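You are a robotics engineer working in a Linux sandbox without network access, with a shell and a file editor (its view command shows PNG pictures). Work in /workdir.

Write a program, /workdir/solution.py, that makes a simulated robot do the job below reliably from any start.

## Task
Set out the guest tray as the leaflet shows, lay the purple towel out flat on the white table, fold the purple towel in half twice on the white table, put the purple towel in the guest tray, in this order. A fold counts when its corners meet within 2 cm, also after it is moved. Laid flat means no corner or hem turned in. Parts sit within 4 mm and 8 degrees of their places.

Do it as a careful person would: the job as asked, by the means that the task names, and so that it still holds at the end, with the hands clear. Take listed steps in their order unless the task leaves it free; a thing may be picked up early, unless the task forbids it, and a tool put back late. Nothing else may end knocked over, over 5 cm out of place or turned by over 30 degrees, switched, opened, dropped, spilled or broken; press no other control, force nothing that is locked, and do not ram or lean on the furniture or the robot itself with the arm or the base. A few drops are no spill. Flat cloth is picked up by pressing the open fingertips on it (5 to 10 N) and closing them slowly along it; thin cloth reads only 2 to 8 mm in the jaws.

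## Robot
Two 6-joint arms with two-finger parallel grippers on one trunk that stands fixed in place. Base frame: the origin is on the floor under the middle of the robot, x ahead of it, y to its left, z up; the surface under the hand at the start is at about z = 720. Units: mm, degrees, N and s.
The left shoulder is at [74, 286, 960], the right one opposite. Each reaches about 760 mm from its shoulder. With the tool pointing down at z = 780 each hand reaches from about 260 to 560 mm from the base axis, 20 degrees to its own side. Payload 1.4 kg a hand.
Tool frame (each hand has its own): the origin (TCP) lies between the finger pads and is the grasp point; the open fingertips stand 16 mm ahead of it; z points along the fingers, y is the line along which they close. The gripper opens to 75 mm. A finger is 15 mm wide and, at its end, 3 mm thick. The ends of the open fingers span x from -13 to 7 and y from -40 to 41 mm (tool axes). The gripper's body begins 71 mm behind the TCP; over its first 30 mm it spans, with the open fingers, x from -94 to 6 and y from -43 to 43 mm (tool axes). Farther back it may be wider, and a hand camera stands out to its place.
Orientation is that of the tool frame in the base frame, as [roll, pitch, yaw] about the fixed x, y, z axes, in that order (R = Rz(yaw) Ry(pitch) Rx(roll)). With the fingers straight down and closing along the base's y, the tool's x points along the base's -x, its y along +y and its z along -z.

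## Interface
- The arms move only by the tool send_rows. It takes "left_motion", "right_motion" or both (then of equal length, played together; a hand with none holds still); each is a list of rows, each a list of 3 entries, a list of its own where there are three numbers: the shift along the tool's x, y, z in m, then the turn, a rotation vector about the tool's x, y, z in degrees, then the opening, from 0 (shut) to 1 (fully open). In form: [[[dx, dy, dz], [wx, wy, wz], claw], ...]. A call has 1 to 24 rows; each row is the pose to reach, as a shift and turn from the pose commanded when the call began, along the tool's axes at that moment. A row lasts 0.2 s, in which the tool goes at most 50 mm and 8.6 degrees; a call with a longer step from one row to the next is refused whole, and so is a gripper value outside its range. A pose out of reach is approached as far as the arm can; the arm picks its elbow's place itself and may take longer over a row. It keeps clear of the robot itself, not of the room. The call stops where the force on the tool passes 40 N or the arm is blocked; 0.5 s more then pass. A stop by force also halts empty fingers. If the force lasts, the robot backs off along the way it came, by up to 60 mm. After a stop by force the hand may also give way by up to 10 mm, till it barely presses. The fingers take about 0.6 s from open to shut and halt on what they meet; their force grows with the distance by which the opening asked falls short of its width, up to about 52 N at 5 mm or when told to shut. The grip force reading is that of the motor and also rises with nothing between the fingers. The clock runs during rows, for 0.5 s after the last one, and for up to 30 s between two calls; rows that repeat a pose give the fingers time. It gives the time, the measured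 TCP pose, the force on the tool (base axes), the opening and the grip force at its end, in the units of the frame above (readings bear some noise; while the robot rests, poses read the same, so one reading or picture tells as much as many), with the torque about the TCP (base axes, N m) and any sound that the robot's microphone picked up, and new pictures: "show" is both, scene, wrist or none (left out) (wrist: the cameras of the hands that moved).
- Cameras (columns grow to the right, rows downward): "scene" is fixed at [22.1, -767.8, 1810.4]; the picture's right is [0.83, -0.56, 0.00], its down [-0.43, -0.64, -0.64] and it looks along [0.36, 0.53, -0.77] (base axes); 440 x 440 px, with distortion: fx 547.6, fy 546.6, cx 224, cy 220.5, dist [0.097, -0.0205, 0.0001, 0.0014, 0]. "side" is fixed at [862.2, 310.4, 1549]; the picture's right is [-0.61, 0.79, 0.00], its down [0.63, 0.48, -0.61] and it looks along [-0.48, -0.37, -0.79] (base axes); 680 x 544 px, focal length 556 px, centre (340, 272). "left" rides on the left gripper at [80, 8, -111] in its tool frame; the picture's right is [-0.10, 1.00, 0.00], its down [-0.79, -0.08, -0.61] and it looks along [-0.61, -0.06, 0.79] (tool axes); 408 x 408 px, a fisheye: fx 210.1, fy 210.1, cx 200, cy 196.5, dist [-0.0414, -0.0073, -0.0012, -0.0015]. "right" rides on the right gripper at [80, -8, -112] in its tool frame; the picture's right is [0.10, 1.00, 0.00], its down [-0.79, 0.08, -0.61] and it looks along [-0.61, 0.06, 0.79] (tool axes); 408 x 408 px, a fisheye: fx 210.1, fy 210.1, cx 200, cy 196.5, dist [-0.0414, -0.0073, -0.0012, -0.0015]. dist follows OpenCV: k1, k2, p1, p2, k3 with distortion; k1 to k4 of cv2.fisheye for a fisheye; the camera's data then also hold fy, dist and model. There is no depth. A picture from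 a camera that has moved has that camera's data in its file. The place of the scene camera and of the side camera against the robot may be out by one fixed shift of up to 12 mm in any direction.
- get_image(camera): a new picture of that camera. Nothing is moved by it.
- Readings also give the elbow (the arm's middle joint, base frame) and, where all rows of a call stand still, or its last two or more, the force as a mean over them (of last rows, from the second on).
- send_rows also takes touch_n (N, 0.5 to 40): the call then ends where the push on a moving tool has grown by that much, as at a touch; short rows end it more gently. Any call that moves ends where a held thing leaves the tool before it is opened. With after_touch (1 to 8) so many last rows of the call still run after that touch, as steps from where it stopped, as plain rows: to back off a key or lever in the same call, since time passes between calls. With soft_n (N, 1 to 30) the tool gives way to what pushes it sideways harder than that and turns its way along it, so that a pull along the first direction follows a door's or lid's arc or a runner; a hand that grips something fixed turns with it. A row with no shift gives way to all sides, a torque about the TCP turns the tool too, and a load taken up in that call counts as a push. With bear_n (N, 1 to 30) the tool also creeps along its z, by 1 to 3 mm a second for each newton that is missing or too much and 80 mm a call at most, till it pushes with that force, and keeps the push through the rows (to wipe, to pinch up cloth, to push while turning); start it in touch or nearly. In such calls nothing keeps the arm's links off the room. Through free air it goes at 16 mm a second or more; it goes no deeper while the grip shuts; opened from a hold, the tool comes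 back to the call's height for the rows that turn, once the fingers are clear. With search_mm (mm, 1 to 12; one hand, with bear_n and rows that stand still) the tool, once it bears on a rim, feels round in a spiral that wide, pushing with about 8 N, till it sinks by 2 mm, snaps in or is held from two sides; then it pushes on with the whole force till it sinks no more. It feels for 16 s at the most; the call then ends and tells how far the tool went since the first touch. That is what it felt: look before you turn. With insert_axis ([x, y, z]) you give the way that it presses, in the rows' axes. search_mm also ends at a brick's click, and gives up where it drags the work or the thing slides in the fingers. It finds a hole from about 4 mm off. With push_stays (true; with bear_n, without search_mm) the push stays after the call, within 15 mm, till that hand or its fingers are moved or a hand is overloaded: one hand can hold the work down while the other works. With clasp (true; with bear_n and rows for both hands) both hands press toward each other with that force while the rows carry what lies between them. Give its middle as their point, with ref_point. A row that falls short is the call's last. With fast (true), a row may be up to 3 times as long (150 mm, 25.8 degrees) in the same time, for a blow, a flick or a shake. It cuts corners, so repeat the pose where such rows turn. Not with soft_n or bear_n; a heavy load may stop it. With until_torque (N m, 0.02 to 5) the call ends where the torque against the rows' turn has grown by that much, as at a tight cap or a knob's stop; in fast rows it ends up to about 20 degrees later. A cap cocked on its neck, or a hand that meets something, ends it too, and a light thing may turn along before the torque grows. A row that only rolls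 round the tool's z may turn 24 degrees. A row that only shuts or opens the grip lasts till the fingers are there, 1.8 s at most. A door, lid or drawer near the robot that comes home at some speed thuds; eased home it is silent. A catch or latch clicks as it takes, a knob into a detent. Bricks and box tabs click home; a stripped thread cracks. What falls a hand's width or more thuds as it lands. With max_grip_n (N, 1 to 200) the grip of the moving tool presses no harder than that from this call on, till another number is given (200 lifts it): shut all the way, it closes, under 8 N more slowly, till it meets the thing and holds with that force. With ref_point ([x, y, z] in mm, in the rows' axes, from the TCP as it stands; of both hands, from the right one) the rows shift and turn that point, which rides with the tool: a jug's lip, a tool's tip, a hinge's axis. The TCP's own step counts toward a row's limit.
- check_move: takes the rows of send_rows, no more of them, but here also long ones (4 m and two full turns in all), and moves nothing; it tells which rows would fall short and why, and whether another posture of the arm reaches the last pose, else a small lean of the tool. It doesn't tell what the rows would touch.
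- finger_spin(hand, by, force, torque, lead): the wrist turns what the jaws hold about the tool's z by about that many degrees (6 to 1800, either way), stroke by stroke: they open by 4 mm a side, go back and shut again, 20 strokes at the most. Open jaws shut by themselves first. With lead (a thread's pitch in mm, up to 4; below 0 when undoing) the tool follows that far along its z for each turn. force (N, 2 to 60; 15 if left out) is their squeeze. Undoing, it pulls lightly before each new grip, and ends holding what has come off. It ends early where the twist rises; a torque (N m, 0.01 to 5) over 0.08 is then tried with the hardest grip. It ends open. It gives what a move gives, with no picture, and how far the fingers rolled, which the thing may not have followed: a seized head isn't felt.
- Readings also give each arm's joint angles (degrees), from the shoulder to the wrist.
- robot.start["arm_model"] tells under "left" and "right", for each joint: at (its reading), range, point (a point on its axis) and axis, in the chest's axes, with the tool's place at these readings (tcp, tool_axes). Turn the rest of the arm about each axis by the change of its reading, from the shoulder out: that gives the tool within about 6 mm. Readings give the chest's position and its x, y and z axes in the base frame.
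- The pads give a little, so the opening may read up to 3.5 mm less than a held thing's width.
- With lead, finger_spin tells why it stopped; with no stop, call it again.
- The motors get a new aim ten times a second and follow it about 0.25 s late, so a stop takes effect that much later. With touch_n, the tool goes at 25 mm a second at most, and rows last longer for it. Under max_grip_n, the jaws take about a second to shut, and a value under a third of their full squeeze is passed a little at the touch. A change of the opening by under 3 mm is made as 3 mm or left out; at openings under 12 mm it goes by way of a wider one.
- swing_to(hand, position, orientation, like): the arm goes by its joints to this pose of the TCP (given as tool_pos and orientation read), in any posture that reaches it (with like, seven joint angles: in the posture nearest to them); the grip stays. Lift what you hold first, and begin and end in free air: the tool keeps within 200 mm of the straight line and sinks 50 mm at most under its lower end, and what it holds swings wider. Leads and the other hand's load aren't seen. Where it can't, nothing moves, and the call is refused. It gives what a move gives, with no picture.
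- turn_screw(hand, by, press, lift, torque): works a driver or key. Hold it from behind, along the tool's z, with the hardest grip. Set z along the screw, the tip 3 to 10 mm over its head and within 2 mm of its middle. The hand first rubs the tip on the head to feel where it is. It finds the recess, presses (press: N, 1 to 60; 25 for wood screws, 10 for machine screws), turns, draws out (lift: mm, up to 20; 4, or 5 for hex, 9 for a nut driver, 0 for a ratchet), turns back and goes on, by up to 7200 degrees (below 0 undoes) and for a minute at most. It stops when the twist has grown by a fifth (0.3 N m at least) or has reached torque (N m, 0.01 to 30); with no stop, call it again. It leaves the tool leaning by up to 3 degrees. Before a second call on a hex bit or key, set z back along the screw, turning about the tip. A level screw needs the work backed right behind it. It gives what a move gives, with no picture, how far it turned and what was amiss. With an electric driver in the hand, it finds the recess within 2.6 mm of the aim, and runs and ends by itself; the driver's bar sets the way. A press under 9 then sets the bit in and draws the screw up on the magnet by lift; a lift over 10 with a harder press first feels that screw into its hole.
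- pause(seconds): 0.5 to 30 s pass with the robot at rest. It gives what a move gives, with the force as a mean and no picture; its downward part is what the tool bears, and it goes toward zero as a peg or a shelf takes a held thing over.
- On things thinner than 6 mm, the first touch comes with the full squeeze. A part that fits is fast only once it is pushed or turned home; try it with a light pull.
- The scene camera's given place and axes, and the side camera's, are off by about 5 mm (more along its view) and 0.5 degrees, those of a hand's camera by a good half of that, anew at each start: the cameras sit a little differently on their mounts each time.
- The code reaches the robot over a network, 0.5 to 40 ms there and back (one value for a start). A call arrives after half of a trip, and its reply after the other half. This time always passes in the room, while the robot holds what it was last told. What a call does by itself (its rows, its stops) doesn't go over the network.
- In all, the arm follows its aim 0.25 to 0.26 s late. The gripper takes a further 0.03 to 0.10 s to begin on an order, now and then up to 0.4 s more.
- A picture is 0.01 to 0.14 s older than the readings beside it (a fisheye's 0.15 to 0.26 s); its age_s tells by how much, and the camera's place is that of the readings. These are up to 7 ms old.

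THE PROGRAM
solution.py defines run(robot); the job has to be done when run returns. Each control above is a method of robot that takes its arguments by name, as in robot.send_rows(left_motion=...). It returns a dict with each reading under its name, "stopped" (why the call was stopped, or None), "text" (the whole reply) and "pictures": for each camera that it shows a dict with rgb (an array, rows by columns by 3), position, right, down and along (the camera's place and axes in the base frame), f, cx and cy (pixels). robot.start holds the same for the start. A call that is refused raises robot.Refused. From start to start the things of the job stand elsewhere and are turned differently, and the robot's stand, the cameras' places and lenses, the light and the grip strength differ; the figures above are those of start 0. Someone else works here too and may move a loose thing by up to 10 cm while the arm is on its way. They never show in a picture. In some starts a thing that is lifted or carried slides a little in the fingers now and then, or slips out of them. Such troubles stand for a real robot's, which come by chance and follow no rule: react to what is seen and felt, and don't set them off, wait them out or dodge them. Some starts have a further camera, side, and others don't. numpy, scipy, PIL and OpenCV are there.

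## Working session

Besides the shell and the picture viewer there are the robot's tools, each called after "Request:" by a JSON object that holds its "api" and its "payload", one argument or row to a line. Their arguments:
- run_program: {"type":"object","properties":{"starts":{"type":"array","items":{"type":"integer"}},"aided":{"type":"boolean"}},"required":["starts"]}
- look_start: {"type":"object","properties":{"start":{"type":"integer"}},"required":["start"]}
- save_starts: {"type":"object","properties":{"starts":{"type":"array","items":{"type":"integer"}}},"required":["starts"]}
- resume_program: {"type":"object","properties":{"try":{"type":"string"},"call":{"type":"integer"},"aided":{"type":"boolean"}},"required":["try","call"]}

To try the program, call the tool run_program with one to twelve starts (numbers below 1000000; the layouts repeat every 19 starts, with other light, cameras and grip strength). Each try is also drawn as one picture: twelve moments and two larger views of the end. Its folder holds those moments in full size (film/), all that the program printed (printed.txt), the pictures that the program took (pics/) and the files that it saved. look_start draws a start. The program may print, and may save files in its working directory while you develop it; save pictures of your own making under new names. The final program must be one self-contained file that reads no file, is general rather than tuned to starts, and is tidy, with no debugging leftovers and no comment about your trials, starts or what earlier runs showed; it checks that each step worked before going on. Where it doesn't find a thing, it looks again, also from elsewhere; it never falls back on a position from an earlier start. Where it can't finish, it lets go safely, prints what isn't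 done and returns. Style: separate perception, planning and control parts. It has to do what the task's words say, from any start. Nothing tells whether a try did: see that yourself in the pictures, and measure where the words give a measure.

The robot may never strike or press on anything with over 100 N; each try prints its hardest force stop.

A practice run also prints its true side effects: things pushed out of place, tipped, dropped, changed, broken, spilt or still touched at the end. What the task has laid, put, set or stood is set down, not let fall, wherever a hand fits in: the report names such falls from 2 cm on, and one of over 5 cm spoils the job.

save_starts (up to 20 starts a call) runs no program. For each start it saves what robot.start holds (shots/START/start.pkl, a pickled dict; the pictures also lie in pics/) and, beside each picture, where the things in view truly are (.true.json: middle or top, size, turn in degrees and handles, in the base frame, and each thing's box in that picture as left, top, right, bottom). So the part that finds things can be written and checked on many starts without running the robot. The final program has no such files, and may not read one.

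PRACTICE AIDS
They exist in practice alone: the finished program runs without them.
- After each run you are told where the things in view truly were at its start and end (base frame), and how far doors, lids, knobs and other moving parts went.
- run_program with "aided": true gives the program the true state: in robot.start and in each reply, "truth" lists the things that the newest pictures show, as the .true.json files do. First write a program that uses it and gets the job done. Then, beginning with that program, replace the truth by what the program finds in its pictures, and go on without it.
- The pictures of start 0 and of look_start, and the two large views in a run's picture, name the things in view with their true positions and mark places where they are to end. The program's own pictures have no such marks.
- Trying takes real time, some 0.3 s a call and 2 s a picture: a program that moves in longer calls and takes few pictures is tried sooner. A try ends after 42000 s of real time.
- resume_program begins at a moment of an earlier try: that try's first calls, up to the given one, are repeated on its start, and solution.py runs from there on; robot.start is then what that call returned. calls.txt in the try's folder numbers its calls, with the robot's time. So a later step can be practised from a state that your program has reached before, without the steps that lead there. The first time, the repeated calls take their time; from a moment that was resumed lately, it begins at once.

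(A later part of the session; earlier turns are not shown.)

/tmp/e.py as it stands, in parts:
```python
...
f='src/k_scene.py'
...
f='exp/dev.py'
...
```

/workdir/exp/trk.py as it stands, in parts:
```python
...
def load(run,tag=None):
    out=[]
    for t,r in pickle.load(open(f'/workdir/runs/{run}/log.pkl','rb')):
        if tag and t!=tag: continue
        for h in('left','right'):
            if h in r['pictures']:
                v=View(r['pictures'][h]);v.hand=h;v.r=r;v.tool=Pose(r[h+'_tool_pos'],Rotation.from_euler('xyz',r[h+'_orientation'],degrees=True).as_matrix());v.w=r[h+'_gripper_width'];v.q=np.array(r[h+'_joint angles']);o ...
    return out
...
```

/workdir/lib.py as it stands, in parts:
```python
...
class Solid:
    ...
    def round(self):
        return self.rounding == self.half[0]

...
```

View /workdir/runs/055_start283/film.png

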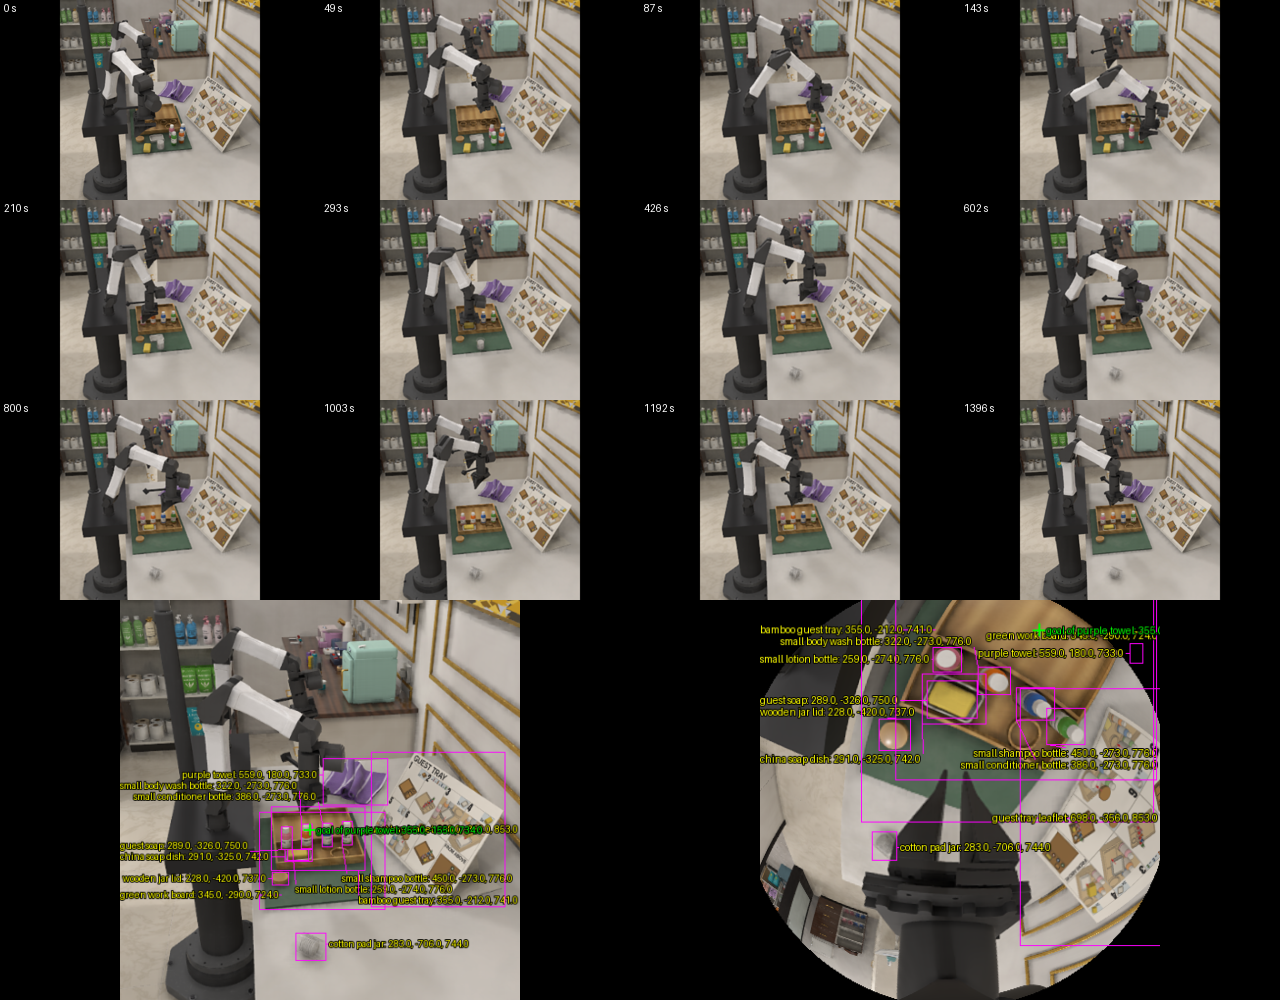

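```bash
cd /workdir; cat src/e_parts.py; grep -n -i "left the tool" runs/055_start283/calls.txt | cut -c1-250 | head; head -5 runs/055_start283/calls.txt | cut -c1-250; ls runs/055_start283/pics | wc -l; ls runs/055_start283/pics | tail -4
```

```text
# =============================================================================
# Perception: the parts
# =============================================================================

STANDING = vec(12.0, 12.0, 0.05, 0.05, 0.05, 12.0)
RESTING = vec(8.0, 8.0, 4.0, 8.0, 8.0, 12.0)
IN_FINGERS = vec(4.0, 0.4, 3.0, 0.5, 3.0, 0.5)
HELD_BY_WALL = vec(4.0, 0.4, 3.0, 0.5, 0.4, 0.5)


def standing_solids(tray, parts):
    """(pose, solid) of the tray's walls and of those parts whose place is known."""
    x, y = TRAY_HALF - TRAY_WALL / 2
    walls = [((0, at), (TRAY_HALF[0], TRAY_WALL / 2)) for at in (-y, DIVIDER_Y, y)]
    walls += [((at, 0), (TRAY_WALL / 2, TRAY_HALF[1])) for at in (-x, x)]
    return ([(tray @ on_floor(middle, z=BOARD), Solid(half, 0.0, TRAY_TOP - BOARD)) for middle, half in walls]
            + [(part.pose, part.shape) for part in parts if part.pose is not None])


def tilt_of(pose):
    return math.degrees(math.acos(np.clip(pose.R[2, 2], -1, 1)))


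def silhouette(shape, eye, spacing, sunk=0.0):
    """Points on the outlines of a shape's pieces as they are seen from `eye`, their directions, and their paints.

    What is lower than `sunk` is hidden by the rim of a seat.
    """
    along = unit(UP * shape.height / 2 - eye)
    right = unit(np.cross(along, [0.3, 0.9, 0.1]))
    axes = np.array([right, np.cross(along, right), along]).T

    def flat(points):
        local = (points - eye) @ axes
        return local[:, :2] / np.maximum(local[:, 2:], 5.0)

    outline, in_front = [], []
    for paint, contours in sorted(shape.pieces, key=lambda piece: abs(np.mean(piece[1], axis=0)[0] - eye[2])):
        corners = np.vstack([shape.contour(max(z, sunk), inset) for z, inset in contours])
        corners = corners[cv2.convexHull(flat(corners).astype(np.float32), returnPoints=False)[:, 0]]
        sides = np.roll(corners, -1, axis=0) - corners
        hull = flat(corners)
        hull_sides = np.roll(hull, -1, axis=0) - hull
        lengths = np.linalg.norm(hull_sides, axis=1) + 1e-12
        marks = np.arange(0.0, lengths.sum(), spacing)
        index = np.searchsorted(np.cumsum(lengths), marks, side="right")
        points = corners[index] + sides[index] * (1 - (np.cumsum(lengths)[index] - marks) / lengths[index])[:, None]
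        shown = np.ones(len(points), bool)
        for normals, offsets in in_front if paint != "glass" else ():
            shown &= (flat(points) @ normals.T - offsets).max(axis=1) > spacing / 2
        normals = np.c_[hull_sides[:, 1], -hull_sides[:, 0]] / lengths[:, None]
        if paint != "glass":
            in_front.append((normals, np.sum(normals * hull, axis=1)))
        outline += [(point, unit(side), paint) for point, side in zip(points[shown], sides[index][shown])]
    return [np.array(column) for column in zip(*outline)]


@dataclass
class Sighting:
    """A part's pose in a picture, with the number of outline points that bear it out and of those in sight."""

    pose: Pose
    agreeing: int
    in_sight: int
    usual_share: float

    @property
    def merit(self):
        return self.agreeing - self.usual_share * self.in_sight

    @property
    def sure(self):
        return self.agreeing > 22 and self.merit > 0


def fit_part(sights, part, pose, spread, reaches, frame=None):
    """The pose near the given one that the pictures show; `spread` is how far it may be off, in that frame.

    Without a frame the part is taken to rest on something.
    """
    rests, frame = frame is None, frame or Pose(pose.outward(UP * part.shape.height / 2))
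    local = frame.inverse() @ pose

    def pose_at(values):
        return frame @ Pose().nudged(values) @ local

    def edges_at(values):
        traces, normals, in_sight, rates = zip(*[sight.edges(part, pose_at, values) for sight in sights])
        cuts = np.cumsum([len(own) for own in normals])[:-1]
        return (lambda v: np.vstack([pixels_at(v) for pixels_at in traces]), np.vstack(normals), np.concatenate(in_sight),
                lambda spots: np.vstack([rate(own) for rate, own in zip(rates, np.split(spots, cuts))]))

    fit = fit_edges(edges_at, spread, reaches)
    pose = pose_at(fit.values)
    if rests and spread[2] > 1:
        pose = max(sights, key=lambda sight: sight.view.shows(sight.view.project(pose.p[None]))[0]).above_floor(part, pose)
    return Sighting(pose, fit.agreeing, fit.in_sight, {JAR: 0.27, BOTTLE: 0.38}.get(part.shape, 0.5))


class PartSight:
    """Finds parts in one picture, by laying their outlines on the edges of their paints."""

    def __init__(self, view, scene, parts):
        self.view, self.scene, self.parts = view, scene, parts
        self.pale = ((view.saturation < np.interp(view.value, (70, 130), (0.09, 0.17))) & (view.value > 62)).astype(np.float32)
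        whiteness = view.rgb.min(axis=2)
        milkiness = 0.4 * cv2.GaussianBlur(whiteness, (0, 0), 0.8) - 250 * view.saturation
        anything = np.ones_like(self.pale)
        self.paints = {"white": (whiteness, self.pale, 1 - self.pale), "pads": (milkiness, self.pale, anything),
                       "glass": (milkiness, (view.saturation > 0.07).astype(np.float32), anything)}

    def paint(self, paint, part):
        """How much of a paint each pixel has, which pixels are of it, and which may be next to it."""
        name = part.name if paint == "colour" else paint
        if name not in self.paints:
            mask = self.view.coloured(part.hue, *part.hue_range)
            self.paints[name] = self.view.rgb @ np.cos(np.radians(part.hue - vec(0, 120, 240))).astype(np.float32), mask, 1 - mask
        return self.paints[name]

    def blocked(self, points, part):
        """Which of these points lie behind another part or a wall of the tray."""
        ways = self.view.camera.p - points
        rays = points[:, None] + ways[:, None] / np.linalg.norm(ways, axis=1)[:, None, None] * np.arange(3.0, 130, 7)[:, None]
        solids = standing_solids(self.scene.tray, [other for other in self.parts if other is not part])
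        return np.any([solid.distance(pose.inward(rays)).min(axis=1) < 1.0 for pose, solid in solids], axis=0)

    def edges(self, part, pose_at, values):
        """The part's outline at pose_at(values), as fit_edges wants it."""
        view, now = self.view, pose_at(values)
        off_seat = self.scene.tray.inward(now.p) - part.seat
        sunk = part.depth - max(off_seat[2], 0) - 1 if norm(off_seat[:2]) < 8 and part.base is None else 0.0
        points, ways, painted = silhouette(part.shape, now.inward(view.camera.p), 2.0 / view.focal[0], sunk)
        pixels = view.project(now.outward(points))
        normals = outward_normals(pixels, view.project(now.outward(points + 0.3 * ways)))
        in_sight = view.shows(pixels) & view.shows(pixels + 2 * normals) & ~self.blocked(now.outward(points), part)

        def rate(spots):
            rating = np.zeros(spots.shape[:2])
            for paint in set(painted):
                amount, mask, beside = self.paint(paint, part)
                own = painted == paint
                at, out = spots[own], normals[own, None]
                inside, outside = sample(amount, at - 2.2 * out), sample(amount, at + 2.2 * out)
                apart = (sample(beside, at + 2.2 * out) > 0.5) | (outside < 0.72 * inside)
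                step = sample(amount, at - 0.9 * out) - sample(amount, at + 0.9 * out)
                rating[own] = (step - 5) * (sample(mask, at - 2.2 * out) > 0.5) * apart
            return rating

        return lambda v: view.project(pose_at(v).outward(points)), normals, in_sight, rate

    def fit(self, part, pose, spread, reaches, frame=None):
        return fit_part([self], part, pose, spread, reaches, frame)

    def candidates(self, part, z, count):
        """Places at this height where the picture shows a spot of the part's paint and size."""
        view, cell = self.view, 3.0
        flat = np.stack(np.meshgrid(np.arange(-240.0, 215, cell), np.arange(-350.0, 260, cell), indexing="ij"), axis=-1)
        grid = self.scene.board.outward(np.dstack([flat, np.full(flat.shape[:2], z)]))
        pixels = view.project(grid)
        evidence = sample(self.pale if part.hue is None else self.paint("colour", part)[1], pixels) * view.shows(pixels)
        if part.hue is None:
            evidence *= np.all(np.abs(self.scene.board.inward(view.on_plane(pixels, BOARD))[..., :2]) < BOARD_HALF - 4, axis=-1)
        elif part.shape is LID:
            evidence *= np.any(np.abs(self.scene.tray.inward(view.on_plane(pixels, TRAY_TOP - 8))[..., :2]) > TRAY_HALF + 8, axis=-1)
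        blur = min(part.shape.half) / cell * 0.55
        spots = cv2.GaussianBlur(evidence, (0, 0), blur) - 0.5 * cv2.GaussianBlur(evidence, (0, 0), 2.5 * blur)
        peaks = np.argwhere((spots == ndimage.maximum_filter(spots, 9)) & (spots > 0.12))
        return [grid[i, j] for i, j in sorted(peaks, key=lambda peak: -spots[tuple(peak)])[:count]]

    def floor_at(self, place):
        in_tray = np.all(np.abs(self.scene.tray.inward(place)[:2]) < TRAY_HALF)
        return TRAY_FLOOR if in_tray else BOARD if np.all(np.abs(self.scene.board.inward(place)[:2]) < BOARD_HALF) else TABLE

    def above_floor(self, part, pose):
        """The pose drawn toward the camera till nothing of the part is under the floor."""
        depth = max(self.floor_at(point) - point[2] for point in pose.outward(part_points(part.shape)))
        way = self.view.camera.p - pose.p
        return pose.shifted(way / way[2] * max(depth - 1, 0))

    def standing(self, part):
        """Sightings of a part that stands upright anywhere, the best first."""
        shape = part.shape
        yaws = (0.0,) if shape.round else np.arange(0.0, 180.0, 22.5)
        sightings = [self.fit(part, on_floor(place, yaw, self.floor_at(place)), STANDING, (10, 7, 5, 3, 2))
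                     for place in self.candidates(part, BOARD + 0.7 * shape.height, 4) for yaw in yaws]
        return sorted(sightings, key=lambda sighting: -sighting.merit)

    def toppled(self, part):
        """Sightings of a part that lies or leans anywhere, the best first."""
        shape = part.shape
        tilts = (0.0, 15.0) if shape.height < 50 else (30.0, 60.0, 88.0)
        sightings = []
        for place in self.candidates(part, TRAY_TOP, 2):
            for axes in [turn([0, 0, yaw]) @ turn([0, tilt, 0]) for tilt in tilts for yaw in range(0, 360, 30)]:
                middle = place + unit(self.view.camera.p - place) * 25 * max(axes[2, 2] - 0.3, 0) * (shape.height > 50)
                sightings.append(self.fit(part, Pose(middle - axes[:, 2] * 0.65 * shape.height, axes), 2 * RESTING, (12, 8, 5)))
        sightings = sorted(sightings, key=lambda sighting: -sighting.merit)[:8]
        sightings = [self.fit(part, sighting.pose, 2 * RESTING, (7, 5, 3, 2, 2)) for sighting in sightings]
        return sorted(sightings, key=lambda sighting: -sighting.merit)

    def on_level(self, pose):
        return tilt_of(pose) < 1 and abs(pose.p[2] - self.floor_at(pose.p)) < 1

    def freedom(self, pose):
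        return STANDING if self.on_level(pose) else RESTING

    def near(self, part, pose):
        """The part at this pose, or near there."""
        return self.fit(part, pose, self.freedom(pose), (8, 5, 3, 2, 2))

    def vacant(self, part, pose):
        """Whether no other part is known to be there."""
        middle = pose.outward(UP * part.shape.height / 2)
        return all(other.shape.distance(other.pose.inward(middle)) > 6 for other in others_of(part, self.parts) if other.pose)

    def as_before(self, part):
        return [] if part.pose is None else [self.near(part, part.pose)]

    def in_fingers(self, part, held):
        """The part as the fingers have it, given how they had it before; it may have slid."""
        hand, spread = self.view.hand, HELD_BY_WALL if part.shape is DISH else IN_FINGERS
        slides = [vec(0, 0, 0), UP * -7, UP * -14, UP * -22]
        sightings = [self.fit(part, (hand @ held).shifted(slide), spread, (7, 5, 3, 2, 2), hand) for slide in slides]
        return max(sightings, key=lambda sighting: sighting.merit * (1.1 if sighting is sightings[0] else 1))


def set_down(sights, part):
    """The part where the hand has left it, or as far from there as the fingers may have pushed it."""
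    shifts = [vec(0, 0, 0)] + [at_height(10 * direction(way), 0) for way in range(0, 360, 90)]
    sightings = [fit_part(sights, part, part.pose.shifted(shift), RESTING, (8, 5, 3, 2, 2)) for shift in shifts]
    return max(sightings, key=lambda sighting: sighting.merit + (8 if sighting is sightings[0] else 0))


def locate(part, sights, least_if_moved, may_lean):
    """The pose of a part that several pictures together bear out best; None if they bear out none."""
    most, best = 12.0, None
    for search in (PartSight.as_before, PartSight.standing, PartSight.toppled):
        for found in [found for sight in sights for found in search(sight, part)[:2] if found.sure and sight.vacant(part, found.pose)]:
            seen = fit_part(sights, part, found.pose, sights[0].freedom(found.pose), (5, 3, 2, 2))
            if seen.merit > most:
                most, best = seen.merit, seen.pose
        trace("  locate", part.name, search.__name__, round(most), best and best.p)  #dev
        if best is not None and not may_lean and (most > 24 or part.shape is not BOTTLE):
            break
        most = max(most if best is None else 1.15 * most + 3, least_if_moved)
    return best
1 0.1 s get_image
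2 3.5 s send_rows
3 3.5 s get_image
4 6.3 s send_rows
5 6.3 s get_image
286
469_right.json
469_right.png
471_right.json
471_right.png
```

```bash
cd /workdir; ls exp | tail -20
```

```text
e32.py
e33.py
e34.py
e35.py
e36.py
e37.py
e38.py
e39.py
e4.py
e40.py
e41.py
e42.py
e43.py
e5.py
e6.py
e7.py
e8.py
e9.py
trk.py
whole.py
```

```bash
cd /workdir; awk '$2>325 && $2<400' runs/055_start283/calls.txt | cut -c1-200; ls runs/055_start283/film; cat runs/055_start283/pics/000_scene.json | head -c 900; ls runs/055_start283/pics | grep -v json | tr '\n' ' '
```

```text
191 327.2 s send_rows
192 328.4 s send_rows
193 329.0 s check_move
194 330.9 s send_rows
195 331.9 s send_rows
196 332.6 s send_rows
197 336.4 s send_rows
198 336.4 s get_image
199 340.3 s send_rows
200 340.3 s get_image
201 351.5 s send_rows
202 351.6 s get_image
203 362.6 s send_rows
204 362.6 s get_image
205 372.1 s send_rows
206 372.1 s get_image
207 385.3 s send_rows
208 385.3 s get_image
209 397.1 s send_rows
210 397.1 s get_image
00_0s.png
01_49s.png
02_87s.png
03_143s.png
04_210s.png
05_293s.png
06_426s.png
07_602s.png
08_800s.png
09_1003s.png
10_1192s.png
11_1396s.png
{"position": [189.9, -1664.1, 1678.7], "right": [0.9897, -0.1435, 0.0], "down": [-0.0692, -0.4771, -0.8761], "along": [0.1257, 0.8671, -0.4821], "f": 587.9, "cx": 224.0, "cy": 220.5, "fy": 586.8, "dist": [0.097, -0.0205, 0.0001, 0.0014, 0], "model": "radial", "age_s": 0.131}000_left.png 000_right.png 000_scene.png 000_side.png 001_left.png 003_left.png 006_left.png 008_left.png 012_right.png 015_right.png 017_right.png 020_right.png 022_right.png 025_right.png 027_right.png 031_right.png 034_right.png 043_right.png 045_right.png 054_right.png 060_right.png 062_right.png 074_right.png 076_right.png 086_right.png 090_right.png 092_right.png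 104_right.png 106_right.png 114_right.png 118_right.png 120_right.png 131_right.png 133_right.png 143_right.png 146_right.png 149_right.png 160_right.png 162_right.png 172_right.png 182_right.png 184_right.png 187_right.png 190_right.png 199_right.png 202_right.png 211_right.png 214_right.png 217_right.png 219_right.png 232_right.png 234_right.png 237_right.png 239_right.png 242_right.png 244_right.png 247_right.png 251_right.png 253_right.png 256_right.png 258_right.png 261_right.png 263_right.png 266_right.png 270_right.png 272_right.png 275_right.png 277_right.png 279_right.png 282_right.png 284_right.png 288_right.png 291_right.png 293_right.png 295_right.png 298_right.png 300_right.png 302_right.png 307_right.png 309_right.png 311_right.png 313_right.png 316_right.png 318_right.png 320_right.png 325_right.png 327_right.png 329_right.png 331_right.png 334_right.png 336_right.png 338_right.png 343_right.png 345_right.png 347_right.png 349_right.png 351_right.png 354_right.png 356_right.png 360_right.png 362_right.png 364_right.png 367_right.png 369_right.png 371_right.png 373_right.png 378_right.png 380_right.png 382_right.png 384_right.png 386_right.png 389_right.png 391_right.png 395_right.png 397_right.png 399_right.png 401_right.png 404_right.png 406_right.png 408_right.png 412_right.png 414_right.png 423_right.png 426_right.png 428_right.png 430_right.png 432_right.png 434_right.png 437_right.png 441_right.png 443_right.png 445_right.png 447_right.png 449_right.png 452_right.png 454_right.png 458_right.png 460_right.png 462_right.png 464_right.png 467_right.png 469_right.png 471_right.png 
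```

```bash
cd /workdir; awk '$1>165 && $1<200' runs/055_start283/calls.txt | cut -c1-200 | tr '\n' ';'; python - <<'E'
import cv2,numpy as np,json
d='runs/055_start283/pics/'
ims=[]
for n in (211,214,217,219,232,234,237,239,242,244,247,251):
    im=cv2.imread(d+f'{n}_right.png');j=json.load(open(d+f'{n}_right.json'));cv2.putText(im,f"{n} {np.round(j['position']).astype(int).tolist()}",(5,15),0,0.5,(0,255,255),1);ims.append(im)
cv2.imwrite('tmp/a.png',np.vstack([np.hstack(ims[i:i+4]) for i in (0,4,8)]))
E
```

```text
166 285.3 s check_move;167 290.5 s send_rows;168 290.5 s get_image;169 292.6 s send_rows;170 292.6 s get_image;171 294.5 s send_rows;172 296.0 s send_rows;173 297.6 s send_rows;174 299.1 s send_rows;175 300.8 s send_rows;176 302.2 s send_rows;177 303.1 s send_rows;178 304.9 s send_rows;179 304.9 s get_image;180 310.0 s send_rows;181 310.1 s get_image;182 314.9 s check_move;183 318.1 s send_rows;184 318.1 s get_image;185 319.6 s send_rows;186 319.6 s get_image;187 320.7 s send_rows;188 321.6 s send_rows;189 323.8 s send_rows;190 324.7 s send_rows;191 327.2 s send_rows;192 328.4 s send_rows;193 329.0 s check_move;194 330.9 s send_rows;195 331.9 s send_rows;196 332.6 s send_rows;197 336.4 s send_rows;198 336.4 s get_image;199 340.3 s send_rows;
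```

View /workdir/tmp/a.png

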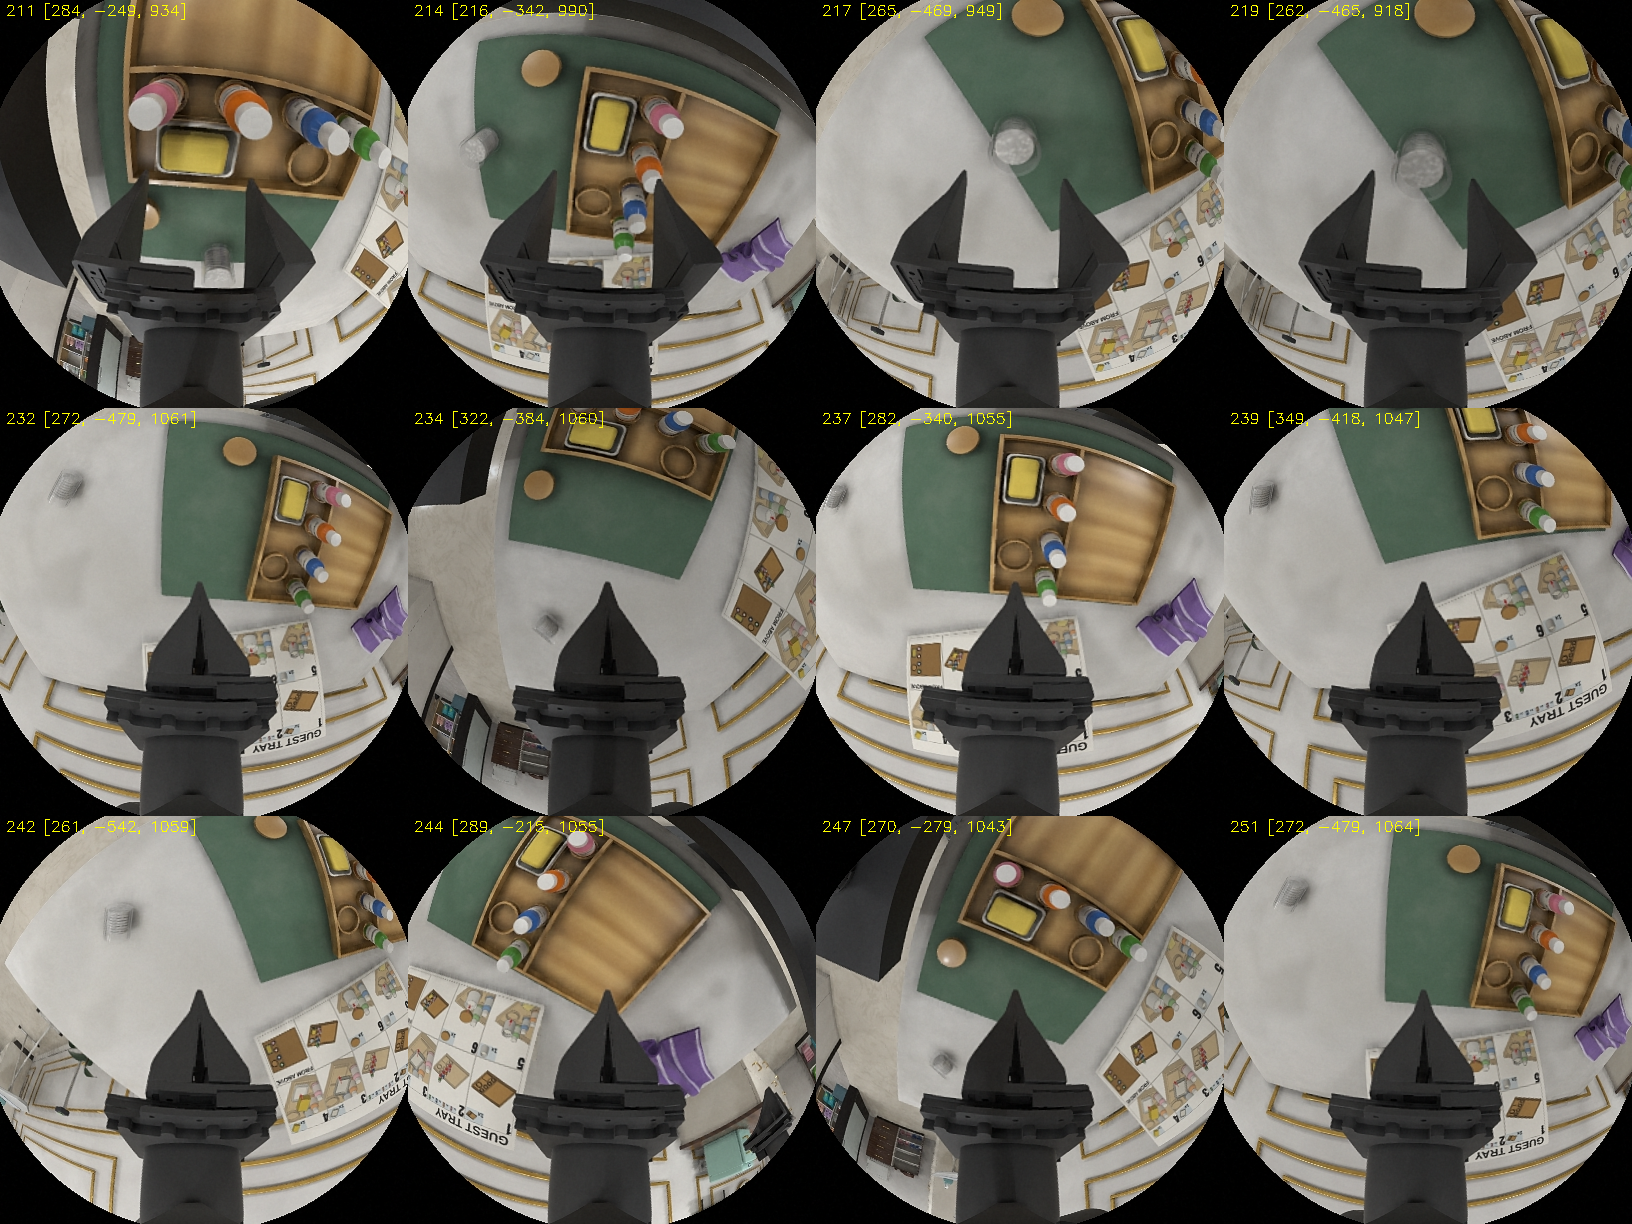

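```bash
cd /workdir; python - <<'E'
import cv2,numpy as np,json,glob
d='runs/055_start283/pics/'
ims=[]
for n,(x,y) in ((242,(120,103)),(234,(140,218)),(232,(66,80)),(247,(128,246))):
    im=cv2.imread(d+f'{n}_right.png')[y-40:y+40,x-40:x+40];ims.append(cv2.resize(cv2.convertScaleAbs(im,alpha=2,beta=-180),(400,400),interpolation=cv2.INTER_CUBIC))
row=[]
for s in (273,269,266,271):
    im=cv2.imread(f'runs/055_start{s}/film.png')[600:,760:1160];row.append(im)
row2=[]
for s in (273,269,266,271):
    fs=sorted(glob.glob(f'runs/055_start{s}/pics/*_right.png'),key=lambda f:int(f.split('/')[-1].split('_')[0]));row2.append(cv2.resize(cv2.imread(fs[-3]),(400,400)))
cv2.imwrite('tmp/a.png',np.vstack([np.hstack(ims),np.hstack(row2)]))
E
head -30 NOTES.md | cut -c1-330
```

```text
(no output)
```

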